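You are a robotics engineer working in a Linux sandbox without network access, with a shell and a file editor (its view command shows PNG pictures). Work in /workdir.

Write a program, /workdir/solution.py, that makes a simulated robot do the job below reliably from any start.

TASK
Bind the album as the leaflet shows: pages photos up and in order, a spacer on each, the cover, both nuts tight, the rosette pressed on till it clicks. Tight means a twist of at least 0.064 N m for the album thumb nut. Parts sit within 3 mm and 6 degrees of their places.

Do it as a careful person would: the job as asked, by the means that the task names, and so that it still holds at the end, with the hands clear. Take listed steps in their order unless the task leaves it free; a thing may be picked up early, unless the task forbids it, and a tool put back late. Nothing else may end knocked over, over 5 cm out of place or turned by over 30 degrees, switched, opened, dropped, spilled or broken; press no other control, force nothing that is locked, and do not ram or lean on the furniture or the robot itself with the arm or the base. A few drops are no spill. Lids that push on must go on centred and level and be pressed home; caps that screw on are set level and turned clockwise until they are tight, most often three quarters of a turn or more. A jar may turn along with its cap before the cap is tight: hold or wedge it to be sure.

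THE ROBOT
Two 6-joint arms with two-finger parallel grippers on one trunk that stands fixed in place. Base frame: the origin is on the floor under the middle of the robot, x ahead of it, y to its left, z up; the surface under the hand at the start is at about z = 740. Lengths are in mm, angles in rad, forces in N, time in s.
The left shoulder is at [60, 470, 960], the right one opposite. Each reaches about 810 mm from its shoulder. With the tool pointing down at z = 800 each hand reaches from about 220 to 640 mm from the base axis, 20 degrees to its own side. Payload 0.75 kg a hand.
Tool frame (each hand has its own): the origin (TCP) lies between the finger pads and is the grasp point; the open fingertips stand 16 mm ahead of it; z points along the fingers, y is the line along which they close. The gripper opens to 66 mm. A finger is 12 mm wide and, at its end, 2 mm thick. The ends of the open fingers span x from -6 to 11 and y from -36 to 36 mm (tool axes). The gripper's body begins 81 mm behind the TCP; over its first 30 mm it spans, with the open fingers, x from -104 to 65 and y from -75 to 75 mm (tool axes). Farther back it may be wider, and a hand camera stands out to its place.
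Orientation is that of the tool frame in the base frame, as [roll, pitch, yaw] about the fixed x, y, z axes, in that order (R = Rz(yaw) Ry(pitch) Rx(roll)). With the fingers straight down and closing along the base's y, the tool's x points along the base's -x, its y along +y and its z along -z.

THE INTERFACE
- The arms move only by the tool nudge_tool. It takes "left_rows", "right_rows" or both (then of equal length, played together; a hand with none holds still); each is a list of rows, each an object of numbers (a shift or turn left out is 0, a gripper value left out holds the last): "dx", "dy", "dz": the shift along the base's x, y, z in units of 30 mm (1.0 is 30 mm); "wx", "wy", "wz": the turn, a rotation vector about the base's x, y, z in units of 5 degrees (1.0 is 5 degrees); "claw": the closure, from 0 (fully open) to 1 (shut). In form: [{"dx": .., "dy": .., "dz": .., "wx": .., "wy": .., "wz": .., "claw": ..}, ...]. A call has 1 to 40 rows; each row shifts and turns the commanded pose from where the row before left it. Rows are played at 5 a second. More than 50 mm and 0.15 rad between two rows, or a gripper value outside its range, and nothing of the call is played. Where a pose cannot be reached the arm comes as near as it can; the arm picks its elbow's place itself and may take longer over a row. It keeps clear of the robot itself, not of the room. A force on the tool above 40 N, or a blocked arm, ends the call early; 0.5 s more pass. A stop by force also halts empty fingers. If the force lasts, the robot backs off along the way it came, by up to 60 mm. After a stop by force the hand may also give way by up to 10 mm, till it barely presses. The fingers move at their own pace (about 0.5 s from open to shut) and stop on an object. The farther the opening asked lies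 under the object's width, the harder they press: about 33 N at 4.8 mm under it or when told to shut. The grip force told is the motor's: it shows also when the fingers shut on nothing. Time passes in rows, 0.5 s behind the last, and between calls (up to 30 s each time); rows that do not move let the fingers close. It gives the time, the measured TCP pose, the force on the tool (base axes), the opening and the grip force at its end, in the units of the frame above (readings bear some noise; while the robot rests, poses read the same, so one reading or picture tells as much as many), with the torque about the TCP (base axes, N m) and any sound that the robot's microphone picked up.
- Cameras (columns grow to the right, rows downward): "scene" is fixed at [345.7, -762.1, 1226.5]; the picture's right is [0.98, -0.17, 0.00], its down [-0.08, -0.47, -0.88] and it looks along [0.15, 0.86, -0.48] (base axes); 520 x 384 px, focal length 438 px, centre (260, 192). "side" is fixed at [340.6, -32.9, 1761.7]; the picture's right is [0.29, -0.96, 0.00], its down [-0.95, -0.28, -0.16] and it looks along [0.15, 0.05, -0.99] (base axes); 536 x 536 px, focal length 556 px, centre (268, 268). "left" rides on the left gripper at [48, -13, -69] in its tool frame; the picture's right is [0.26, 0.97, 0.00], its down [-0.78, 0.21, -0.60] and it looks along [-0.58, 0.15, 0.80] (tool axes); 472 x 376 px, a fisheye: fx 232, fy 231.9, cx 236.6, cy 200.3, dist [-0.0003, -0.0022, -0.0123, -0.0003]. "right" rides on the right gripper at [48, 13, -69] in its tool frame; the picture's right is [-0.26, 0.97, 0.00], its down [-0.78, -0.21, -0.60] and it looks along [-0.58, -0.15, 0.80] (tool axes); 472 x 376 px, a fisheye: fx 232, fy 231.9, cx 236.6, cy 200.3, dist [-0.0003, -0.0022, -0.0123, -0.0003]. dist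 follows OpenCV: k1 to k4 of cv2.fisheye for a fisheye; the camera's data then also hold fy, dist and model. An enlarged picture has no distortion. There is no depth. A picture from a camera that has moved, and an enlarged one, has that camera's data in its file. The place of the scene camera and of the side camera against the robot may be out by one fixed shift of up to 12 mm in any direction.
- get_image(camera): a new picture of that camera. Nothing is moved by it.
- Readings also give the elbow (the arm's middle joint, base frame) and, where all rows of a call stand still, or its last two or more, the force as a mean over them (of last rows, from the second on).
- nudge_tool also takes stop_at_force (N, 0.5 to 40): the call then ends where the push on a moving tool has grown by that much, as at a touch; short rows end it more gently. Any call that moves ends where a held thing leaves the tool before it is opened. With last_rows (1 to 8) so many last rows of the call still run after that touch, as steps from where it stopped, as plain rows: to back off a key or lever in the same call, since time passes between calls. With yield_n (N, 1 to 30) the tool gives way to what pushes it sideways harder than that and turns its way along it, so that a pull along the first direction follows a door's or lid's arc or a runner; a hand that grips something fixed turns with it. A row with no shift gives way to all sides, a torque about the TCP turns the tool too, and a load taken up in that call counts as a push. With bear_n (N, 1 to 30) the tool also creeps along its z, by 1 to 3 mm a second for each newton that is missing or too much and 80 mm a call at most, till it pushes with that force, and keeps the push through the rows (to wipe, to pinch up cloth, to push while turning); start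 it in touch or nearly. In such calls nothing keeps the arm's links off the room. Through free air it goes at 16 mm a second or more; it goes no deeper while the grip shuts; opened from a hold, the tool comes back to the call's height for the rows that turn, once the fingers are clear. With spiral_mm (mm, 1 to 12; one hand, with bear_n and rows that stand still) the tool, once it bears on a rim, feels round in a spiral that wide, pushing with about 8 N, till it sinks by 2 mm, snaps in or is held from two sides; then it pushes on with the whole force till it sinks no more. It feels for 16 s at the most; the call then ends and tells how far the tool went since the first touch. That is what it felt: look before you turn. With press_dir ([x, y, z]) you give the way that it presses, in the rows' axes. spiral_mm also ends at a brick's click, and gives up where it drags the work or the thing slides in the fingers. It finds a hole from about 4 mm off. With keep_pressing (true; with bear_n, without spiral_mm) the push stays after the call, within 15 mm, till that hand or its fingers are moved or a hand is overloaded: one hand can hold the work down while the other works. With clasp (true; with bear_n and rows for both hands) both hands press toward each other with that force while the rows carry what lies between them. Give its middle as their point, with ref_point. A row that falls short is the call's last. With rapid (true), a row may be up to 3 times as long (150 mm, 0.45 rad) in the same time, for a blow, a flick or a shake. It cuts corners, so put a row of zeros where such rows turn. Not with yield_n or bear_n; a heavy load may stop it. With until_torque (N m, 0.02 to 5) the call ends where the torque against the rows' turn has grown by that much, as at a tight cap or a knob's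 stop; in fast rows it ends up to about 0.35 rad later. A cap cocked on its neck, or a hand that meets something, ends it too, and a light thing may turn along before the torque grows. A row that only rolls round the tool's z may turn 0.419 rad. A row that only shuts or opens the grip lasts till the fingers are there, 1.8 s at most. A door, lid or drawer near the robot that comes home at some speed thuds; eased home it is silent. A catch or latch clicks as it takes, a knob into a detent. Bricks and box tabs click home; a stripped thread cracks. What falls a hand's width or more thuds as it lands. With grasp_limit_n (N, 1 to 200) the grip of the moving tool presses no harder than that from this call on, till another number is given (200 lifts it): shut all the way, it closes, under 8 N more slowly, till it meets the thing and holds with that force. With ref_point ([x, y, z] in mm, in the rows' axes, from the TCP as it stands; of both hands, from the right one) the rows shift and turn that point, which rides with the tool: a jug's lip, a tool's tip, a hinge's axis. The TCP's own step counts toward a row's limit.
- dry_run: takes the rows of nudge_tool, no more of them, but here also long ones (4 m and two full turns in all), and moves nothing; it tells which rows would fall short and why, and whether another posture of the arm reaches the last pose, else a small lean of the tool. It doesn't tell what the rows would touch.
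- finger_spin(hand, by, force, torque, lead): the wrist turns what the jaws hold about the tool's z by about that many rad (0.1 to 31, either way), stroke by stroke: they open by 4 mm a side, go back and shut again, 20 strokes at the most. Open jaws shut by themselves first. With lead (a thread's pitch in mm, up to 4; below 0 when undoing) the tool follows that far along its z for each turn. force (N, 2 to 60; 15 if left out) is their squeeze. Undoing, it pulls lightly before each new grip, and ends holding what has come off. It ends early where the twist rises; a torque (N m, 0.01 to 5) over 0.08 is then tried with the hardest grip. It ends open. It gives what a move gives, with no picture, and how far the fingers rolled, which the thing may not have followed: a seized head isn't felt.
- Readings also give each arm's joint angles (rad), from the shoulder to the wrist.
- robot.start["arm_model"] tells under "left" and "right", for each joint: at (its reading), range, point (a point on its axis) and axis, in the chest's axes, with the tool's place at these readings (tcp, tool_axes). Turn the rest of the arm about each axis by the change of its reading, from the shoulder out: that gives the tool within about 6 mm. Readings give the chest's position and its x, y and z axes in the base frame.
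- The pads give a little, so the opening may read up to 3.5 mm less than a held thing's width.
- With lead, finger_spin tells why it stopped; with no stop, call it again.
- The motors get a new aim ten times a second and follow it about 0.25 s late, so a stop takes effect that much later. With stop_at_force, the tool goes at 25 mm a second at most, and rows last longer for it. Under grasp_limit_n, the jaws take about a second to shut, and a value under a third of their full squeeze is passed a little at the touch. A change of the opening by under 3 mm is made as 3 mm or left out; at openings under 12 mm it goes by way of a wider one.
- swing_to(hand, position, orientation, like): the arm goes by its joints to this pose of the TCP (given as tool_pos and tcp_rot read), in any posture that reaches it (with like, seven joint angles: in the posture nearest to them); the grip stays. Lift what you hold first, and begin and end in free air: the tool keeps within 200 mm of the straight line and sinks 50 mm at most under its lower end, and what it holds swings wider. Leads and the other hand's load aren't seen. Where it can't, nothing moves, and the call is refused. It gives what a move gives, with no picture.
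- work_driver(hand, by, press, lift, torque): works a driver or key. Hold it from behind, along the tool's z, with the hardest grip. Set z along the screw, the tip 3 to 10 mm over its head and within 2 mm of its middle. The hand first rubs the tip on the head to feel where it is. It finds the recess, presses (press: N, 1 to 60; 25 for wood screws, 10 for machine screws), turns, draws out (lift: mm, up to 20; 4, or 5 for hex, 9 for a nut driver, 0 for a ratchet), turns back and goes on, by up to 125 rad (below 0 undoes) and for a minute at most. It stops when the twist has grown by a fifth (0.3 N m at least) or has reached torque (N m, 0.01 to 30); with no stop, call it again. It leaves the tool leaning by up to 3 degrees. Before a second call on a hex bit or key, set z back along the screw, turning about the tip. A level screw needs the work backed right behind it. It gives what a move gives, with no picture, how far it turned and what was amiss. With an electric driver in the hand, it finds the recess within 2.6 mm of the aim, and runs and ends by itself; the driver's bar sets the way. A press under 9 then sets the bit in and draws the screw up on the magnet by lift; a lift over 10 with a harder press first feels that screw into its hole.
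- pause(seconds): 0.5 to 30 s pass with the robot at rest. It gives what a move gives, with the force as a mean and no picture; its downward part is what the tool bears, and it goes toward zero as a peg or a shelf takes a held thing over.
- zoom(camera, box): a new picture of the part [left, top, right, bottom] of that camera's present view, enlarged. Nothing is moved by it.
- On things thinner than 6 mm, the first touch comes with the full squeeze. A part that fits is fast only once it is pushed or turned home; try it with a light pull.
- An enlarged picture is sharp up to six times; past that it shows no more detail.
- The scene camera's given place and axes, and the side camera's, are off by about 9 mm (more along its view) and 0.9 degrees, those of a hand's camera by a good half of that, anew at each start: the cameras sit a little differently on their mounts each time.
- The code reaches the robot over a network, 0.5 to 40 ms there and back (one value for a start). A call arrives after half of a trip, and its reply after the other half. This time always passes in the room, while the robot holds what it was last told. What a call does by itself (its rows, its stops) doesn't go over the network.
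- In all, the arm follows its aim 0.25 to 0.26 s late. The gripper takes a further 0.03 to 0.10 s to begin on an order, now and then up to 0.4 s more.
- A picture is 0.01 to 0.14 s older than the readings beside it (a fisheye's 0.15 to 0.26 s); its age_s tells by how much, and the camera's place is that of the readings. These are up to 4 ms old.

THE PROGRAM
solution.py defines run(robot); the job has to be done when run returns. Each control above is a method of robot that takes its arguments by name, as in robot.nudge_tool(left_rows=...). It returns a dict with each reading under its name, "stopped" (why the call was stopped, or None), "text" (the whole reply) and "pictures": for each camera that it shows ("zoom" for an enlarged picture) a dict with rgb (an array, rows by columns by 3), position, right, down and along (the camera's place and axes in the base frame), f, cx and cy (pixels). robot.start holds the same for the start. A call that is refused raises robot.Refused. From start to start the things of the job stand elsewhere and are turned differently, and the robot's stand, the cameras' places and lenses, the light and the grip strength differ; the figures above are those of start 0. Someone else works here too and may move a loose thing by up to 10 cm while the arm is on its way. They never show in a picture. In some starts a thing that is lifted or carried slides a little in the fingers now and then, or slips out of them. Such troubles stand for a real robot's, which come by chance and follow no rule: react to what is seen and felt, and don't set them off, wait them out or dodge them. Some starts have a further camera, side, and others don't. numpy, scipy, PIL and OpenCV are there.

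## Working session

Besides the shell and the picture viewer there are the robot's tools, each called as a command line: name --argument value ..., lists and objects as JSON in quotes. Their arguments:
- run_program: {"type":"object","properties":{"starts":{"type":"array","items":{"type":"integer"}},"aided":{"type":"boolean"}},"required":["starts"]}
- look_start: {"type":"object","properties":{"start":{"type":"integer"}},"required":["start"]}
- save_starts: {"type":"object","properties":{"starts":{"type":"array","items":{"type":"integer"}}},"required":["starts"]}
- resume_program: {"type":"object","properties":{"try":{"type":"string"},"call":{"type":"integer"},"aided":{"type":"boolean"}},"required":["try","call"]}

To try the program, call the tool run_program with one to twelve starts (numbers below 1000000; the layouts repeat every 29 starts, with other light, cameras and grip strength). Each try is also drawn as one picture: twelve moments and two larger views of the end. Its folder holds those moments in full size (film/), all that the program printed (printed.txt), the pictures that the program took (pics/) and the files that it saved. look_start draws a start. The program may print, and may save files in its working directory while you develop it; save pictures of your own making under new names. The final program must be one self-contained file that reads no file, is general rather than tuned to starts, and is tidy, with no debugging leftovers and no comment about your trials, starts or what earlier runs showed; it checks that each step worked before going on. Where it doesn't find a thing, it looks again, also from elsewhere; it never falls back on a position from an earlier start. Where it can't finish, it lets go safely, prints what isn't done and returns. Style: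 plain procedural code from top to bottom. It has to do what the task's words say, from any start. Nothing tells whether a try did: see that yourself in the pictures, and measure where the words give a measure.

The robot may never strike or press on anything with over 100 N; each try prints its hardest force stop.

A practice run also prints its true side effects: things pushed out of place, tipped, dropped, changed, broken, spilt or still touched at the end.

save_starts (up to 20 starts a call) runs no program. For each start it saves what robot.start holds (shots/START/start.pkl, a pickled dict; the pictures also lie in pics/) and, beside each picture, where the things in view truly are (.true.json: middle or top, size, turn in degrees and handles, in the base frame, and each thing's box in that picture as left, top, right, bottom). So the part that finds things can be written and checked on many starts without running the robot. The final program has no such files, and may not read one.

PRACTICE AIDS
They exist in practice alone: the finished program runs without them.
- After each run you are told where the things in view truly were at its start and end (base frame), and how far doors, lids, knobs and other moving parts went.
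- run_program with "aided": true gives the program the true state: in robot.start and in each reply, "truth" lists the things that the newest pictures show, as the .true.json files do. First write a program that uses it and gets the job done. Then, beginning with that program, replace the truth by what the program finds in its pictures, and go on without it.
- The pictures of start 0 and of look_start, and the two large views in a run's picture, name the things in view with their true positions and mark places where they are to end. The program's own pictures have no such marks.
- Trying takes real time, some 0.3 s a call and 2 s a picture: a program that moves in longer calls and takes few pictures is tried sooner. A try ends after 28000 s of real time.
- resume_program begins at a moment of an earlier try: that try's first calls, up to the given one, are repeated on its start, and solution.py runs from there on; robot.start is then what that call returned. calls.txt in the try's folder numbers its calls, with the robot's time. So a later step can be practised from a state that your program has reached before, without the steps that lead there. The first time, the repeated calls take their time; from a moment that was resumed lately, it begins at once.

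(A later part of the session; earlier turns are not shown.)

```bash
cd /workdir && ls && cat build.sh && cat a_core.py
```

```text
__pycache__
a_core.py
a_core_v1.py
b_see.py
base0.py
build.sh
c_plan.py
d_work.py
dbg.py
exp.py
exp0.py
jj.py
kin.py
lib.py
m.py
mont.py
pics
plot.py
rr.py
runs
shots
solution.py
start0
summ.py
t1.py
t10.py
t11.py
t12.py
t13.py
t14.py
t15.py
t16.py
t2.py
t3.pkl
t3.py
t4.py
t5.py
t6.py
t7.py
t8.py
t9.py
tplan.py
v
vis0.py
vis1.py
vv.py
#!/bin/bash
cat "$@" dbg.py > solution.py; python3 -m py_compile solution.py
from types import SimpleNamespace

import cv2
import numpy as np
from scipy import ndimage, optimize
from scipy.spatial.transform import Rotation

BOARD_HALF = np.array([160.0, 380.0])
BOARD_HEIGHT = 746.0
TABLE = -6.0
GRID = 25.4
BROWN = np.array([115.0, 83.0, 56.0])
UP = np.array([0.0, 0.0, 1.0])
TURNING = [0, 1, 3, 4, 5, 6]
SAG = np.array([0, 23, 10, 0, 0, 0]) / 1000
BAND = np.array([2.5, 15, 8, 3, 3, 3]) / 1000
SAFE = 72.0
PIXEL = 2.0
HANDOVER = 6.0
GRIP = 15
POST_X, POST_Y, POST_TOP = 40.0, 20.0, 38.0
PAGE_ORDER = ("red", "cream", "green", "pink", "blue")

world = SimpleNamespace(robot=None, arms={}, things=[], rails=[], jig=None, album=None, stack=3.0)


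class Trouble(Exception):
    """Something that the program cannot put right."""


# ---------------------------------------------------------------- geometry

def rot(vector):
    return cv2.Rodrigues(np.array(vector, float))[0]


def frame(axes, place):
    pose = np.eye(4)
    pose[:3, :3], pose[:3, 3] = axes, place
    return pose


def flat(x, y, z, yaw=0.0):
    return frame(rot([0, 0, yaw]), [x, y, z])


def inv(pose):
    return frame(pose[:3, :3].T, -pose[:3, :3].T @ pose[:3, 3])


def apply(pose, points):
    return np.asarray(points, float) @ pose[:3, :3].T + pose[:3, 3]


def gap(start, end):
    """Shift and rotation vector that lead from one pose to another."""
    return np.r_[end[:3, 3] - start[:3, 3], Rotation.from_matrix(end[:3, :3] @ start[:3, :3].T).as_rotvec()]


def shifted(pose, step):
    return frame(rot(step[3:]) @ pose[:3, :3], pose[:3, 3] + step[:3])


def raised(pose, height):
    return frame(pose[:3, :3], pose[:3, 3] + height * UP)


def heading(pose):
    return np.arctan2(pose[1, 0], pose[0, 0])


def wrap(angle):
    return (angle + np.pi) % (2 * np.pi) - np.pi


def leaning(place, yaw, lean):
    """Tool pose with the fingers pointing down and, by lean degrees, toward yaw; the camera is on top."""
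    return frame(rot([0, 0, yaw]) @ rot([0, -np.radians(lean), 0]) @ np.diag([1.0, -1.0, -1.0]), place)


def angle_about(axis, u, v):
    return np.arctan2(np.linalg.det([axis, u, v]), u @ v - (axis @ u) * (axis @ v))


# -------------------------------------------------------------- kinematics

def forward(arm, q):
    pose = np.eye(4)
    for axis, point, turn in zip(arm.axes, arm.points, q - arm.at):
        axes = rot(axis * turn)
        pose = pose @ frame(axes, point - axes @ point)
    return pose @ arm.home


def inverse(arm, pose):
    """Joint angles for a pose as the motors read it, elbow up; the arm stretches toward what is too far."""
    axes, (shoulder, elbow, wrist) = arm.axes, arm.points[[1, 2, 4]]
    motion = pose @ inv(arm.home)
    goal, upper, fore = apply(motion, wrist) - shoulder, shoulder - elbow, wrist - elbow
    bend = angle_about(axes[2], fore, upper)
    cosine = (upper @ upper + fore @ fore - goal @ goal) / 2 / np.linalg.norm(upper) / np.linalg.norm(fore)
    d = np.zeros(6)
    d[2] = bend - np.sign(bend) * np.arccos(np.clip(cosine, -1, 1))
    d[0] = angle_about(axes[0], wrist - shoulder, goal)
    d[1] = angle_about(axes[1], rot(axes[2] * d[2]) @ fore - upper, goal @ rot(axes[0] * d[0]))
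    rest = (rot(axes[0] * d[0]) @ rot(axes[1] * d[1]) @ rot(axes[2] * d[2])).T @ motion[:3, :3]
    bend = angle_about(axes[4], axes[5], axes[3])
    d[4] = bend - np.sign(bend) * np.arccos(np.clip(axes[3] @ rest @ axes[5], -1, 1))
    d[3] = angle_about(axes[3], rot(axes[4] * d[4]) @ axes[5], rest @ axes[5])
    d[5] = angle_about(axes[5], axes[4], (rot(axes[3] * d[3]) @ rot(axes[4] * d[4])).T @ rest @ axes[4])
    return wrap(arm.at + d)


def tip_pose(arm, q=None, calib=None):
    """True pose of the point between the fingertips, in the board's frame."""
    q, calib = arm.q if q is None else q, arm.calib if calib is None else calib
    return frame(rot(calib[3:6]), calib[:3]) @ forward(arm, q + calib[6:12]) @ flat(*calib[12:])


def joints_for(arm, tip):
    calib = arm.calib
    return inverse(arm, inv(frame(rot(calib[3:6]), calib[:3])) @ tip @ flat(*-calib[12:])) - calib[6:12]


def read_pose(reply, name):
    return frame(Rotation.from_euler('xyz', reply[name + '_tcp_rot']).as_matrix(), reply[name + '_tool_pos'])


def note(reply):
    """Takes both arms' state from a reply; joint and tool readings are merged."""
    for name, arm in world.arms.items():
        q = np.array(reply[name + '_joint angles'])[TURNING]
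        pose, weight = forward(arm, q), np.repeat([1 / 0.2, 1 / 0.0007], 3)
        slope = np.array([gap(pose, forward(arm, q + 1e-3 * e)) * weight / 1e-3 for e in np.eye(6)])
        arm.q = q + np.linalg.solve(slope @ slope.T + np.eye(6) / 0.0007 ** 2,
                                    slope @ (gap(pose, read_pose(reply, name)) * weight))
        arm.opening = reply[name + '_opening']
    return reply


def make_arm(start, name):
    model = start['arm_model'][name]
    chest = frame(np.array(start['chest axes']).T, start['chest position'])
    axes = np.array(model['axis'])[TURNING] @ chest[:3, :3].T
    tool = Rotation.from_matrix(np.array(model['tool_axes']).T).as_matrix()
    return SimpleNamespace(
        name=name, side=1 if name == 'left' else -1, axes=axes / np.linalg.norm(axes, axis=1)[:, None],
        points=apply(chest, np.array(model['point'])[TURNING]), at=np.array(model['at'])[TURNING],
        limits=np.array(model['range'])[TURNING], home=chest @ frame(tool, model['tcp']),
        calib=np.r_[0, 0, -BOARD_HEIGHT, np.zeros(9), 1, 0, 14.5],
        spread=np.diag(np.r_[60, 60, 5, 0.004, 0.004, 0.1, [0.03] * 6, 2, 1, 2] ** 2),
        felt=[(np.full(6, 9), np.full(6, way), SAG - way * BAND) for way in (1, -1)],
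        q=None, aim=None, sure=False, parked=False, held=None, opening=None, mount=None, seen_at=None, gain=np.ones(3))


# ------------------------------------------------------------------ motion

def play(arm, aims, openings, **options):
    """Sends the motors through a list of joint aims, one a row. A stop leaves their aim unknown."""
    rows, pose = [], forward(arm, arm.aim)
    for aim, opening in zip(aims, openings):
        aim = np.clip(aim, arm.limits[:, 0] + 0.01, arm.limits[:, 1] - 0.01)
        step, pose = gap(pose, forward(arm, aim)), forward(arm, aim)
        count = int(max(np.linalg.norm(step[:3]) / 48, np.linalg.norm(step[3:]) / 0.145)) + 1
        values = (np.r_[step[:3] / 30, np.degrees(step[3:]) / 5] / count).tolist()
        values += [] if opening is None else [float(1 - opening / 66)]
        rows += [dict(zip(('dx', 'dy', 'dz', 'wx', 'wy', 'wz', 'claw'), values))] * count
    for first in range(0, len(rows), 40):
        reply = note(world.robot.nudge_tool(**{arm.name + '_rows': rows[first:first + 40]}, **options))
        arm.aim, arm.sure = aim, arm.sure and not reply['stopped']
        if reply['stopped']:
            arm.aim = arm.q - hang(arm, arm.q)[0]
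            break
    return reply


def hang(arm, q):
    """How far each joint sags from its aim, and its dead band, as felt in postures like this one."""
    postures, ways, lags = np.array(arm.felt).transpose(1, 0, 2)
    weight = abs(ways) * (0.03 + np.exp(-((postures - q)[:, :3] ** 2).sum(1, keepdims=True) / 0.1))
    ahead, back = ((weight * lags * side).sum(0) / (weight * side).sum(0) for side in (ways > 0, ways < 0))
    return (ahead + back) / 2, np.maximum(back - ahead, 0) / 2


def spaced(arm, path, pace):
    """Postures along a path of postures, about pace mm apart, with a gentle start and end."""
    poses = [forward(arm, q) for q in path]
    steps = [gap(a, b) for a, b in zip(poses, poses[1:])]
    length = [max(np.linalg.norm(s[:3]) / pace, np.linalg.norm(s[3:]) / 0.09, abs(d).max() / 0.16, 1e-6)
              for s, d in zip(steps, np.diff(path, axis=0))]
    marks = np.r_[0, np.cumsum(length)]
    share = np.linspace(0, 1, int(marks[-1] * 1.5) + 3)[1:]
    share = share * share * (3 - 2 * share)
    return list(np.array([np.interp(share * marks[-1], marks, joint) for joint in np.transpose(path)]).T)


def aims_for(arm, postures):
    """Motor aims that make up for sag and friction along postures, and the way each joint last went."""
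    aims, way, last = [], np.zeros(6), arm.q
    for q in postures:
        moved = abs(q - last) > 0.0015
        way, last = np.where(moved, np.sign(q - last), way), np.where(moved, q, last)
        sag, band = hang(arm, q)
        aims.append(q - sag + way * band)
    return aims, way


def follow(arm, postures, free=True, opening=None, after=0, **options):
    """Goes through postures and ends with the joints at ease. In free air it learns how they hang."""
    aims, way = aims_for(arm, postures)
    start, end = arm.q, postures[-1]
    openings = [None] * after + [opening] * (len(aims) + 3 - after)
    reply = play(arm, aims + [aims[-1]] * 2 + [end - hang(arm, end)[0]], openings, **options)
    if free and arm.sure:
        moved = np.ptp([start] + postures, axis=0) > 0.006
        arm.felt.append((arm.q, way * moved * (aims[-1] < arm.limits[:, 1] - 0.01), arm.q - aims[-1]))
    return reply


def swing(arm, q):
    """Goes to a posture through free air; this also makes the motors' aim known."""
    pose = forward(arm, q)
    reply = note(world.robot.swing_to(
        hand=arm.name, position=pose[:3, 3].tolist(), like=np.insert(q, 2, 0).tolist(),
        orientation=Rotation.from_matrix(pose[:3, :3]).as_euler('xyz').tolist()))
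    arm.aim, arm.sure = q, not reply['stopped']


def line(arm, start, goal):
    """Postures along a short straight move. The elbow's friction costs most, so the others stand in for it."""
    here, path, others = tip_pose(arm, start), [start], np.delete(np.eye(6), 2, 0)
    weight = np.repeat([10, 200], 3)
    for share in np.linspace(0, 1, 5)[1:]:
        q, target = path[-1], shifted(here, gap(here, goal) * share)
        for _ in range(2):
            pose = tip_pose(arm, q)
            slope = np.array([gap(pose, tip_pose(arm, q + 1e-3 * e)) * weight / 1e-3 for e in others])
            q = q + np.linalg.solve(slope @ slope.T + 400 * np.eye(5), slope @ (gap(pose, target) * weight)) @ others
        path.append(q)
    if np.linalg.norm(gap(tip_pose(arm, q), goal)[3:]) > 0.025:
        return [start] + [joints_for(arm, shifted(here, gap(here, goal) * share)) for share in (0.25, 0.5, 0.75, 1)]
    return path


def glide(arm, goal, pace=5, **options):
    """A short straight move of the fingertips."""
    return follow(arm, spaced(arm, line(arm, arm.q, goal), pace), **options)


def crossing(arm, start, end):
    """Postures that lead by the joints from one to another, with the tool never under the line between."""
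    heights = np.linspace(tip_pose(arm, start)[2, 3], tip_pose(arm, end)[2, 3], 12)
    path = np.linspace(start, end, 12)
    for q, height in zip(path, heights):
        for _ in range(2):
            z = tip_pose(arm, q)[2, 3]
            q[1] += 0.01 * (height - z) / (tip_pose(arm, q + [0, 0.01, 0, 0, 0, 0])[2, 3] - z)
    return list(path)


def travel(arm, goal, height=SAFE, opening=None):
    """Rises to a safe height, crosses over and comes down on a pose."""
    here, end = tip_pose(arm), joints_for(arm, goal)
    lift = line(arm, arm.q, raised(here, max(height - here[2, 3], 0)))
    drop = line(arm, end, raised(goal, max(height - goal[2, 3], 8)))[::-1]
    if not arm.sure:
        follow(arm, spaced(arm, line(arm, arm.q, raised(here, max(height + 30 - here[2, 3], 0))), 12))
        swing(arm, arm.q)
        lift = [arm.q]
    rise = spaced(arm, lift, 12) if height - here[2, 3] > 3 else []
    return follow(arm, rise + spaced(arm, crossing(arm, lift[-1], drop[0]), 30) + spaced(arm, drop, 12),
                  opening=opening, after=len(rise))


def grip(arm, opening, limit=200):
    claw = float(np.clip(1 - opening / 66, 0, 1))
    return note(world.robot.nudge_tool(**{arm.name + '_rows': [{'claw': claw}, {}]}, grasp_limit_n=limit))


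def feel_friction(arm):
    """Feels each joint's dead band by coming to one posture from both sides."""
    middle = arm.q
    for way in (1, -1, 1, -1):
        far = middle - way * np.array([12, 45, -30, 15, 15, 15]) / 1000
        follow(arm, spaced(arm, [arm.q, far], 25) + spaced(arm, [far, middle], 10))


# ----------------------------------------------------------------- cameras

def given_pose(picture):
    axes = np.array([picture['right'], picture['down'], picture['along']]).T
    return frame(Rotation.from_matrix(axes).as_matrix(), picture['position'])


def project(picture, points):
    """Pixels of points given in the camera's frame."""
    off_axis = np.hypot(points[..., 0], points[..., 1]) + 1e-9
    angle = np.arctan2(off_axis, points[..., 2])
    if 'dist' in picture:
        radius = angle * np.polyval(np.r_[picture['dist'][::-1], 1], angle ** 2)
    else:
        radius = np.tan(angle)
    scale = np.where(angle < 1.06, radius, 50) / off_axis
    return np.stack([picture['f'] * scale * points[..., 0] + picture['cx'] - 0.5,
                     picture.get('fy', picture['f']) * scale * points[..., 1] + picture['cy'] - 0.5], -1)


def rays(picture, pixels):
    """Directions, in the camera's frame, of fisheye pixels."""
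    plane = (pixels + 0.5 - [picture['cx'], picture['cy']]) / [picture['f'], picture['fy']]
    radius = np.linalg.norm(plane, axis=-1, keepdims=True) + 1e-9
    angle = radius
    for _ in range(4):
        angle = radius / np.polyval(np.r_[picture['dist'][::-1], 1], angle ** 2)
    return np.concatenate([plane / radius * np.sin(angle), np.cos(angle)], -1)


def sample(image, picture, pose, points):
    """Image values at points of a thing whose pose in the camera's frame is given; NaN out of view."""
    pixels = project(picture, apply(pose, points)).astype(np.float32).reshape(len(points), -1, 2)
    values = cv2.remap(image, pixels[..., 0], pixels[..., 1], cv2.INTER_CUBIC,
                       borderMode=cv2.BORDER_CONSTANT, borderValue=[np.nan] * 4)
    return values.reshape(points.shape[:-1] + image.shape[2:])


def profiles(image, picture, pose, points, along, across, offsets, width):
    """Image values on short lines across an edge, each averaged along the edge."""
    spots = (points[:, None, None] + across[:, None, None] * offsets[:, None, None]
             + along[:, None, None] * np.linspace(-width, width, 7)[:, None])
    return sample(image, picture, pose, spots).mean(2)


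def peaks(scores, offsets):
    """Place and height of each row's highest peak; no height where it lies at the row's end."""
    scores = np.nan_to_num(scores)
    index, rows = np.clip(scores.argmax(1), 1, len(offsets) - 2), np.arange(len(scores))
    a, b, c = scores[rows, index - 1], scores[rows, index], scores[rows, index + 1]
    shift = np.clip(0.5 * (a - c) / np.minimum(a - 2 * b + c, -1e-9), -1, 1)
    return offsets[index] + shift * (offsets[1] - offsets[0]), b * (b >= a) * (b >= c)


def fit_lines(picture, pose_of, prior, spread, guess, points, along, found, noise):
    """Adjusts parameters till a model's edges pass through the points found on them.

    Returns the parameters, their covariance and each point's miss in pixels."""
    pixels = project(picture, apply(pose_of(guess), found))
    weight, steps = np.linalg.inv(spread), np.sqrt(np.diag(spread)) * 1e-3
    for _ in range(5):
        pose = pose_of(guess)
        model = project(picture, apply(pose, points))
        normal = (project(picture, apply(pose, points + 0.3 * along)) - model)[:, ::-1] * [1, -1]
        normal /= np.linalg.norm(normal, axis=1, keepdims=True) + 1e-9
        miss = ((pixels - model) * normal).sum(1)
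        slope = np.array([((project(picture, apply(pose_of(guess + step), points)) - model) * normal).sum(1)
                          for step in np.diag(steps)]) / steps[:, None]
        scale = max(noise, 1.5 * np.median(abs(miss)))
        trust = slope / (scale * (1 + (miss / scale) ** 2)) ** 2
        information = trust @ slope.T + weight
        guess = guess + np.linalg.solve(information, trust @ miss + weight @ (prior - guess))
    return guess, np.linalg.inv(information), miss


def segments(*lines):
    """Points, about so many mm apart, and directions along (start, end, spacing) lines."""
    points, along = [], []
    for start, end, spacing in lines:
        run = np.subtract(end, start, dtype=float)
        count = max(1, round(np.linalg.norm(run) / spacing))
        points += [start + run * (k + 0.5) / count for k in range(count)]
        along += [run / np.linalg.norm(run)] * count
    return np.array(points), np.array(along)


# ------------------------------------------------------------- calibration

def calibrate_mount(arm):
    """Finds where the hand's camera sits, from the open fingers' outline against the bare table."""
    picture = world.robot.zoom(camera=arm.name, box=[120, 80, 360, 272])['pictures']['zoom']
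    nominal = inv(forward(arm, arm.q) @ flat(*arm.calib[12:])) @ given_pose(picture)
    lines = []
    for side in (1, -1):
        a, b, c, d, e = (np.array([[11.0, 12.3, -27.4], [4.9, 1.45, 0], [4.9, 0.15, 0], [-4.9, 0.05, 0],
                                   [-14.2, 2.55, -27.4]]) + [0, arm.opening / 2, 0]) * [1, side, 1]
        lines += [(*pair[::side], 1.5) for pair in ((a, b), (c, d), (d, e))]
    points, along = segments(*lines)
    grey = picture['rgb'].astype(np.float32).mean(2)
    grey /= np.percentile(grey, 75)
    across = np.cross(points - nominal[:3, 3], along)
    across /= np.linalg.norm(across, axis=1, keepdims=True)
    shifts = np.mgrid[-16:17:2, -16:17:2, -16:17:2].reshape(3, -1).T
    outside, inside = (sample(np.minimum(grey, 0.6), picture, inv(nominal), points + across * d - shifts[:, None])
                       for d in (1.2, -1.2))
    shift = np.r_[shifts[np.nan_to_num(outside - inside).sum(1).argmax()], 0, 0, 0]
    spread = np.diag(np.repeat([6.0, 0.008], 3) ** 2)
    for reach in (3, 1.5, 1):
        offsets = np.linspace(-reach, reach, 31)
        values = profiles(grey, picture, inv(shifted(nominal, shift)), points, along, across, offsets, 0.4)
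        offset, height = peaks(np.gradient(values, axis=1), offsets)
        ok = height > 0.02
        if ok.sum() < 30:
            return False
        shift, _, miss = fit_lines(picture, lambda s: inv(shifted(nominal, s)), np.zeros(6), spread, shift,
                                   points[ok], along[ok], (points + across * offset[:, None])[ok], 0.5)
    arm.mount = shifted(nominal, shift)
    print('mount', arm.name, shift.round(3), (abs(miss) < 1).sum(), len(points), np.median(abs(miss)))
    return (abs(miss) < 1).sum() > 0.7 * len(points)


def board_in_camera(arm, calib=None):
    return inv(tip_pose(arm, calib=calib) @ arm.mount)


def find_board(arm):
    """From high up, fits the board's outline; the board's frame is then the frame of all poses."""
    picture = world.robot.get_image(camera=arm.name)['pictures'][arm.name]
    rgb = cv2.GaussianBlur(picture['rgb'].astype(np.float32), (0, 0), 0.8) + 1
    bright = rgb.min(2)
    rgb /= np.median(rgb[(bright > np.percentile(bright, 75)) & (bright < np.percentile(bright, 92))], axis=0)
    red, green, blue = rgb.transpose(2, 0, 1)
    brown = (red > 1.12 * green) & (red < 1.7 * green) & (green > 1.1 * blue) & (green < 1.8 * blue) & (red > 0.2)
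    labels, count = ndimage.label(ndimage.binary_opening(brown, iterations=2))
    if not count:
        return False
    board = labels == np.bincount(labels[brown & (labels > 0)]).argmax()
    arm.gain = (BROWN / np.median(picture['rgb'][board], axis=0)).astype(np.float32)
    rim = ndimage.binary_dilation(board) & ~ndimage.binary_fill_holes(board)
    hull = cv2.fillConvexPoly(np.zeros(rim.shape, np.uint8), cv2.convexHull(cv2.findNonZero(board.astype(np.uint8))), 1)
    rim &= ndimage.maximum_filter(blue * (hull == 0), 7) > 0.5
    if rim.sum() < 200:
        return False
    directions = rays(picture, np.argwhere(rim)[:, ::-1])

    def on_board(calib):
        camera = inv(board_in_camera(arm, calib))
        ways = directions @ camera[:3, :3].T
        return camera[:2, 3] - ways[:, :2] * camera[2, 3] / np.minimum(ways[:, 2:], -0.1)

    start, sigma = arm.calib.copy(), np.sqrt(np.diag(arm.spread))
    corners = cv2.boxPoints(cv2.minAreaRect(on_board(start).astype(np.float32)))
    short = min(corners[1] - corners[0], corners[2] - corners[1], key=np.linalg.norm)
    base = inv(flat(*corners.mean(0), 0, np.arctan(short[1] / short[0]))) @ frame(rot(start[3:6]), start[:3])
    start[:6] = gap(np.eye(4), base)
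    fit = optimize.least_squares(
        lambda d: np.r_[(abs(on_board(start + d * sigma)) - BOARD_HALF).max(1) / 3, d], np.zeros(15), loss='soft_l1')
    arm.calib = start + fit.x * sigma
    print('board', arm.name, rim.sum(), np.median(abs(fit.fun)), arm.calib.round(3))
    if not locate(arm, picture).locked:
        return False
    print('rim', np.percentile(abs((abs(on_board(arm.calib)) - BOARD_HALF).max(1)), [50, 75, 90]))
    return np.percentile(abs((abs(on_board(arm.calib)) - BOARD_HALF).max(1)), 88) < 10


def grid_lines():
    lines = [([i * GRID, (j + 0.1) * GRID, 0], [i * GRID, (j + 0.9) * GRID, 0], 10)
             for i in range(-6, 7) for j in range(-14, 14)]
    lines += [([(i + 0.1) * GRID, j * GRID, 0], [(i + 0.9) * GRID, j * GRID, 0], 10)
              for i in range(-6, 6) for j in range(-14, 15)]
    return segments(*lines)


GRID_POINTS, GRID_ALONG = grid_lines()


def finger_points(opening, depths):
    """Corners of the two fingers' cross-sections at these depths behind their tips."""
    d = np.array(depths, float)[:, None]
    corners = np.stack([[4.9, 4.9, -4.9, -4.9] + d * [0.22, 0.22, -0.34, -0.34],
                        [0, 1.5, 1.5, 0] + d * [0.05, 0.4, 0.4, 0.08] + opening / 2, -d * [1, 1, 1, 1]], -1)
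    return [corners.reshape(-1, 3) * [1, side, 1] for side in (1, -1)]


def without_fingers(arm, picture, rgb):
    """The picture with NaN where the fingers hide the view."""
    hidden = np.zeros(rgb.shape[:2], np.uint8)
    for finger in finger_points(arm.opening, np.arange(0, 81, 10)):
        pixels = project(picture, apply(inv(arm.mount), finger)).round().astype(np.int32)
        for first in range(0, len(pixels) - 4, 4):
            cv2.fillConvexPoly(hidden, cv2.convexHull(pixels[first:first + 8]), 1)
    return np.where(ndimage.binary_dilation(hidden, iterations=2)[..., None], np.nan, rgb).astype(np.float32)


def locate(arm, picture):
    """Corrects the arm's calibration by the grid on the board; gives the picture with its true pose."""
    rgb = picture['rgb'].astype(np.float32)
    soft = cv2.GaussianBlur(rgb, (0, 0), 0.8) + 1
    pose = board_in_camera(arm)
    ratio = np.log(soft * arm.gain / BROWN)
    level = ratio.mean(2)
    bare = (abs(ratio - level[..., None]).max(2) < 0.13) & (level > -0.8) & (level < 0.4)
    ridges = np.clip(cv2.GaussianBlur(level, (0, 0), 0.3) - cv2.GaussianBlur(level, (0, 0), 2.2), -0.1, 0.1)
    ridges = (ridges * ndimage.binary_erosion(bare, iterations=2)).astype(np.float32)
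    moved = 0 if arm.seen_at is None else np.linalg.norm(arm.q - arm.seen_at)
    spread = arm.spread + np.diag(np.r_[0.2, 0.2, 0.1, 0, 0, 0.0005, [0.0005 + 0.004 * moved] * 6, 0, 0, 0] ** 2)
    across = np.cross(UP, GRID_ALONG)
    pixels = project(picture, apply(pose, GRID_POINTS))
    sharp = np.linalg.norm(project(picture, apply(pose, GRID_POINTS + across)) - pixels, axis=1) > 0.45
    shown = sharp & (pixels > 3).all(1) & (pixels < np.array(rgb.shape[1::-1]) - 4).all(1)
    points, along, across = GRID_POINTS[shown], GRID_ALONG[shown], across[shown]
    calib, locked = arm.calib, False
    for reach in (12, 6, 3, 1.5) if len(points) > 30 else ():
        offsets = np.linspace(-reach, reach, int(reach * 6) + 5)
        offset, height = peaks(profiles(ridges, picture, board_in_camera(arm, calib), points, along, across,
                                        offsets, 3), offsets)
        ok, locked = height > 0.006, False
        if ok.sum() < 30:
            break
        calib, after, miss = fit_lines(picture, lambda c: board_in_camera(arm, c), arm.calib, spread, calib,
                                       points[ok], along[ok], (points + across * offset[:, None])[ok], 0.4)
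        good = abs(miss) < 0.4
        locked = good.mean() > 0.6 and abs(along[ok][good, :2]).sum(0).min() > 12
    if locked:
        if np.linalg.norm(gap(tip_pose(arm), tip_pose(arm, calib=calib))[:3]) > 4: print('  locate', arm.name, good.sum(), good.mean().round(2), np.median(abs(miss)).round(2), (gap(tip_pose(arm), tip_pose(arm, calib=calib)) * [1, 1, 1, 1000, 1000, 1000]).round(1))
        arm.calib, arm.spread, arm.seen_at = calib, after, arm.q
    else:
        print('  NOLOCK', arm.name)
    return SimpleNamespace(picture=picture, rgb=without_fingers(arm, picture, rgb * arm.gain),
                           board=board_in_camera(arm), tip=tip_pose(arm), locked=locked)


def look(arm):
    return locate(arm, world.robot.get_image(camera=arm.name)['pictures'][arm.name])


def set_up(arm):
    """Turns the hand camera-side up and calibrates it on the fingers and on the board."""
    for x, y in ((270, 190), (230, 280), (250, 110)):
        swing(arm, joints_for(arm, leaning([x, arm.side * y, 110], 0, 30)))
        grip(arm, 66)
        if calibrate_mount(arm):
            break
    else:
        raise Trouble('the fingers of the %s hand could not be made out' % arm.name)
    base = arm.calib
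    for x, y in ((420, 100), (380, 180), (470, 40)):
        arm.calib = base
        swing(arm, joints_for(arm, leaning([x, arm.side * y, 190], 0, 33)))
        note(world.robot.pause(seconds=0.5))
        if find_board(arm):
            return feel_friction(arm)
    raise Trouble('the board could not be found')
```

```bash
cd /workdir && cat b_see.py c_plan.py
```

```text
# ---------------------------------------------------------- finding things

COLOURS = {'red': (190, 46, 58), 'cream': (214, 197, 160), 'green': (102, 135, 87), 'pink': (222, 150, 152),
           'blue': (62, 86, 130), 'tan': (200, 162, 110), 'grey': (62, 56, 50)}


def circle(x, y, z, radius, count):
    angles = np.linspace(0, 2 * np.pi, count, endpoint=False)
    out = np.stack([np.cos(angles), np.sin(angles), 0 * angles], -1)
    return [x, y, z] + radius * out, np.cross(UP, out)


def card(half, thick, zones, holes_y=20, height=None, turns=1):
    """A flat part: x runs along it, y toward its spine, z up from its underside."""
    x, y = half
    lines = segments(*[((-s * (x - 4), -s * y, thick), (s * (x - 4), -s * y, thick), 4) for s in (1, -1)],
                     *[((s * x, -s * (y - 2), thick), (s * x, s * (y - 2), thick), 2) for s in (1, -1)])
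    holes = [circle(side * POST_X, holes_y, thick, 2.9, 10) for side in (1, -1) if holes_y is not None]
    return SimpleNamespace(half=np.array(half, float), height=height or thick, zones=zones, turns=turns, round=False,
                           edges=[np.concatenate(part) for part in zip(lines, *holes)], holes_y=holes_y)


def disc(radius, height, colour, *rims):
    return SimpleNamespace(half=np.array([radius, radius], float), height=height, turns=24, round=True,
                           zones=[(colour, (radius, -radius, radius), None)],
                           edges=[np.concatenate(part) for part in zip(*(circle(0, 0, z, r, 24) for r, z in rims))])


def page(colour):
    return card((60, 28), 2, [(colour, (60, -28, 28), (46, -21.5, 7))], height=5)


KINDS = {colour + ' page': page(colour) for colour in PAGE_ORDER} | {
    'spacer': card((60, 8), 3, [('tan', (60, -8, 8), None)], holes_y=0, turns=2),
    'front cover': card((61, 29), 3, [('red', (61, 10.5, 29), None), ('grey', (61, -29, 10.5), None)], height=8),
    'back cover': card((61, 29), 3, [('grey', (61, -29, 29), None)], holes_y=None, height=POST_TOP),
    'nut': disc(9, 11.5, 'brass', (8.5, 11.5)),
    'rosette': disc(15, 12, 'red', (14.3, 6), (5, 10.5))}


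def likeness(rgb, colour, on_board):
    """How much each pixel looks like a colour, in light or in shade."""
    if colour == 'brass':
        red, green, blue = np.moveaxis(rgb, -1, 0)
        yellow = np.clip(((2 * green - red - blue) / (green + 40) - 0.08) / 0.08, 0, 1) * (red > 0.97 * green)
        return np.maximum(yellow, on_board & (green > 0.95 * red) & (green > 190))
    ratio = np.log((np.maximum(rgb, 0) + 3) / np.add(COLOURS[colour], 3))
    level = ratio.mean(-1)
    hue = np.linalg.norm(ratio - level[..., None], axis=-1) / (0.33 if colour in ('red', 'blue') else 0.17)
    own = np.exp(-hue ** 4) * (level > (-0.95 if colour == 'cream' else -1.4)) * (level < 0.5)
    if colour == 'tan':
        level = np.nan_to_num(level, nan=-3)
        own *= ~on_board | (level - ndimage.grey_opening(level, 13) > 0.22)
    return own


def stencil(kind, zone, yaw):
    """Weights that add up a colour inside a zone of a part and take off that around it."""
    reach = (np.hypot(*kind.half) + 8) // PIXEL * PIXEL
    u, v = np.mgrid[-reach:reach + 1:PIXEL, -reach:reach + 1:PIXEL]
    x, y = u * np.cos(yaw) + v * np.sin(yaw), v * np.cos(yaw) - u * np.sin(yaw)

    def outside(half, low, high):
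        return np.hypot(x, y) - half if kind.round else np.maximum(abs(x) - half, np.maximum(low - y, y - high))

    distance = outside(*zone[1])
    if zone[2]:
        distance = np.maximum(distance, -outside(*zone[2]))
    inner, outer = np.clip(-distance / PIXEL, 0, 1), np.clip(distance / PIXEL, 0, 1) * (distance < 8)
    return (inner / inner.sum() - 1.4 * outer / outer.sum()).astype(np.float32)


def search(view, kind, plane, reach, any_turn=True):
    """Poses near plane, and level with it, at which a view shows a kind of thing: (score, pose), best first."""
    span = (reach + np.hypot(*kind.half) + 8) // PIXEL * PIXEL
    u, v = np.mgrid[-span:span + 1:PIXEL, -span:span + 1:PIXEL]
    points = np.stack([u, v, 0 * u + kind.edges[0][0, 2]], -1)
    rgb = sample(cv2.GaussianBlur(view.rgb, (5, 5), 1), view.picture, view.board @ plane, points)
    place, unseen = apply(plane, points), np.isnan(rgb[..., 0])
    on_board = (abs(place[..., :2]) < BOARD_HALF + 3).all(-1) & (place[..., 2] < 16)
    maps = [np.where(unseen, 0.3, likeness(rgb, zone[0], on_board)).astype(np.float32) for zone in kind.zones]
    yaws = [0] if kind.round else np.radians(np.arange(0, 360 / kind.turns, 6) if any_turn else np.arange(-8, 9, 4))
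    scores = np.array([np.mean([cv2.filter2D(own, -1, stencil(kind, zone, yaw))
                                for own, zone in zip(maps, kind.zones)], 0) for yaw in yaws])
    best, found = scores.max(0) * (np.hypot(u, v) <= reach), []
    while best.max() > 0.3 and len(found) < 8:
        at = np.unravel_index(best.argmax(), best.shape)
        pose = flat(u[at], v[at], 0, yaws[scores[(slice(None), *at)].argmax()])
        found.append((best[at], plane @ pose))
        best[(abs(apply(inv(pose), points)[..., :2]) < 1.6 * kind.half + 4).all(-1)] = 0
    return found


def refine(view, kind, pose, lift, tilt):
    """Fits a thing's edges, its height free by about lift mm and its tilt by tilt rad.

    Returns the pose and the share of the edges in view that lie where they should."""
    points, along = kind.edges
    across, guess = np.cross(along, UP), np.zeros(7)
    spread = np.diag(np.r_[4, 4, lift, np.broadcast_to(tilt, 2), 1e-4 if kind.round else 0.06, 0.2] ** 2)
    image = np.log(np.maximum(view.rgb, 0) + 25)

    def pose_of(p):
        return view.board @ pose @ frame(rot(p[3:6]) * np.r_[1 + p[6] / kind.half, 1], p[:3])

    if not kind.round:
        ends, offsets = abs(across[:, 0]) > 0.7, np.arange(-16, 16.1, 0.5)
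        values = profiles(image, view.picture, pose_of(guess), points[ends], along[ends],
                          np.tile([1.0, 0, 0], (ends.sum(), 1)), offsets, 0.8)
        slope = np.nan_to_num(np.linalg.norm(np.gradient(values, axis=1), axis=-1))
        fit = ndimage.gaussian_filter1d(np.minimum(slope, 0.15).sum(0), 1.5) * np.exp(-(offsets / 30) ** 2)
        pose = pose @ flat(offsets[fit.argmax()], 0, 0)
    for reach in (4, 2.5, 1.5, 1.2):
        offsets = np.arange(-reach, reach + 0.01, 0.2)
        values = profiles(image, view.picture, pose_of(guess), points, along, across, offsets, 0.8)
        seen = np.isfinite(values).all((1, 2))
        slope = np.linalg.norm(ndimage.gaussian_filter1d(values, 1.5, axis=1, order=1, mode='nearest'), axis=-1)
        offset, height = peaks(slope * np.exp(-0.3 * (offsets / reach) ** 2), offsets)
        ok = seen & (height > 0.015)
        if ok.sum() < 10:
            return pose, 0
        guess, _, miss = fit_lines(view.picture, pose_of, np.zeros(7), spread, guess, points[ok], along[ok],
                                   (points + across * offset[:, None])[ok], 0.5)
    return pose @ frame(rot(guess[3:6]), guess[:3]), (abs(miss) < 1).sum() / seen.sum()


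# ---------------------------------------------------------------- planning

def base_pose(arm):
    """Pose of the robot's base in the board's frame."""
    return frame(rot(arm.calib[3:6]), arm.calib[:3])


def floor_under(pose):
    return 0.0 if (abs(pose[:2, 3]) < BOARD_HALF).all() else TABLE


def obstacles(but):
    """Boxes (pose, half sizes, top) round all that stands up from the board, but for one thing."""
    boxes = [(thing.pose, thing.kind.half, thing.pose[2, 3] + thing.kind.height)
             for thing in world.things if thing is not but and thing.pose is not None and not thing.bound]
    boxes += world.rails + [(world.jig, (69, 38), 8), (np.eye(4), BOARD_HALF, -2)]
    boxes += [(world.album, (61, 29), world.stack + 5)]
    boxes += [(world.album @ flat(side * POST_X, POST_Y, 0), (9, 9), POST_TOP + 8) for side in (1, -1)]
    return np.array([inv(box[0]) for box in boxes]), np.array([box[1] for box in boxes]), np.array([b[2] for b in boxes])


def intrusion(points, boxes, margin):
    """How deep points reach into the boxes, widened by a margin."""
    poses, halves, tops = boxes
    local = np.einsum('bij,pj->bpi', poses[:, :2, :3], points) + poses[:, None, :2, 3]
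    depth = np.minimum((halves[:, None] + margin - abs(local)).min(2), 3 * (tops[:, None] + 1 - points[:, 2]))
    return max(depth.max(), 0)


def crowding(arm, tip, opening, boxes):
    """How deep the hand would reach into things. What lies off the board's sides counts as a wall."""
    body = [[x, y, -95] for x in (-104, -60, 0, 65) for y in (-22, 22)] + [[-20, y, -95] for y in (-75, 75)]
    points = apply(tip, np.concatenate(finger_points(opening, [0, 5, 10, 18, 30, 45, 60, 80]) + [body]))
    free = np.maximum(BOARD_HALF + (10, 60), abs(tip[:2, 3]) + 26)
    beyond = np.max([points[:, 0] - free[0], abs(points[:, 1]) - free[1], base_pose(arm)[0, 3] + 200 - points[:, 0]], 0)
    return max(intrusion(points, boxes, 5), np.minimum(beyond, 92 - points[:, 2]).max())


def strain(arm, tip):
    """How awkward a pose is for an arm; infinite where the arm cannot take it."""
    q = joints_for(arm, tip)
    room = np.minimum(q - arm.limits[:, 0], arm.limits[:, 1] - q)
    if room[1] < 0 or room[2] < 0.2 or room[[3, 5]].min() < 0.1 or q[4] < 0.1:
        return np.inf
    return (max(0.2 - room[1], 0) / 0.08) ** 2 + (max(0.35 - q[4], 0) / 0.12) ** 2 + (q[5] > 0)


def opening_for(kind):
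    return min(2 * kind.half[1] + 14, 66)


def grasp_pose(kind, pose, hold):
    """Where the fingertips go to take a thing that lies at a pose, with a hold of (lean, offset, turn)."""
    lean, offset, turn = hold
    floor, dip = floor_under(pose @ flat(offset, 0, 0)), 4.9 * np.sin(np.radians(lean))
    lowest = 1.5 if kind.round else max(-3, floor - 0.8 - pose[2, 3])
    return pose @ leaning([offset, 0, lowest + dip], turn, lean)


def holds(kind):
    """The ways to hold a kind of thing, each with what speaks against it."""
    return {(lean, offset, turn): ((lean - 31) / 14) ** 2 + (max(lean - 37, 0) / 4) ** 2 + (offset / 22) ** 2
            for lean in (0, 10, 18, 25, 31, 36, 39, 42, 44) for offset in ((0,) if kind.round else (0, -12, -24, -34))
            for turn in ((0, np.pi) if kind.turns == 1 else (0,))}


def best_turn(arm, kind, pose, hold, boxes):
    """Of the poses in which a thing looks the same, the easiest for a hold: (cost, pose)."""
    options = []
    for yaw in np.arange(kind.turns) * 2 * np.pi / kind.turns:
        turned = pose @ flat(0, 0, 0, yaw)
        tip = grasp_pose(kind, turned, hold)
        cost = strain(arm, tip)
        if cost < np.inf and boxes:
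            cost += crowding(arm, tip, opening_for(kind), boxes) ** 2 / 3
        options.append((cost + 0.2 * abs(heading(tip)), turned))
    return min(options, key=lambda option: option[0])


def free_spots(kind, boxes):
    """Bare places between the arms where a thing can be put down flat."""
    base = base_pose(world.arms['left'])
    cover = np.mgrid[-1:1:21j, -1:1:9j, 0:1].reshape(3, -1).T * np.r_[kind.half, 0]
    edge, spots = -BOARD_HALF[0], []
    for yaw in (0,) if kind.round else (0, -0.45, 0.45, -0.9, 0.9):
        length = abs(apply(flat(0, 0, 0, yaw), cover)[:, 0]).max()
        for x in edge + np.array([35, 65, 95, 130, -length - 12, -length - 40]):
            for y in base[1, 3] + np.arange(-120, 121, 12 if yaw == 0 and not kind.round else 24):
                spot = flat(x, y, 0 if x > edge else TABLE, yaw)
                if not intrusion(apply(spot, cover), boxes, 9):
                    spots.append(spot)
    return spots


def plan(thing, cost_at_goal, set_down=False):
    """Chooses the arm and the hold for a thing, and a spot to leave it at where one arm cannot do all.

    cost_at_goal(arm, hold) tells how awkward the work at the album would be. Returns (arm, hold, pose, spot)."""
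    kind, boxes, options = thing.kind, obstacles(thing), holds(thing.kind)
    takes, gives = [], []
    for arm in world.arms.values():
        for hold, cost in options.items():
            take, pose = best_turn(arm, kind, thing.pose, hold, boxes)
            takes.append((cost + take, arm, hold, pose))
            gives.append(cost_at_goal(arm, hold))
    best = min(((take[0] + give + 100 * set_down, *take[1:], None) for take, give in zip(takes, gives)),
               key=lambda option: option[0])
    if best[0] > HANDOVER:
        firsts = sorted(takes, key=lambda take: take[0])[:4]
        seconds = sorted(((give + options[take[2]], *take[1:3]) for take, give in zip(takes, gives)),
                         key=lambda second: second[0])[:4]
        for spot in free_spots(kind, boxes):
            later = HANDOVER + (spot[2, 3] < 0) + min(cost + best_turn(arm, kind, spot, hold, boxes)[0]
                                                      for cost, arm, hold in seconds)
            for cost, arm, hold, pose in firsts:
                if cost + later < best[0]:
                    put, turned = best_turn(arm, kind, spot, hold, boxes)
                    best = min(best, (cost + later + put, arm, hold, pose, turned), key=lambda option: option[0])
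    print('  plan', thing.name, round(best[0], 1), best[1].name, best[2], np.degrees(heading(best[3])).round(), None if best[4] is None else (best[4][:3, 3].round(), np.degrees(heading(best[4])).round()))
    if best[0] == np.inf:
        raise Trouble('the %s is out of reach' % thing.name)
    return best[1:]
```

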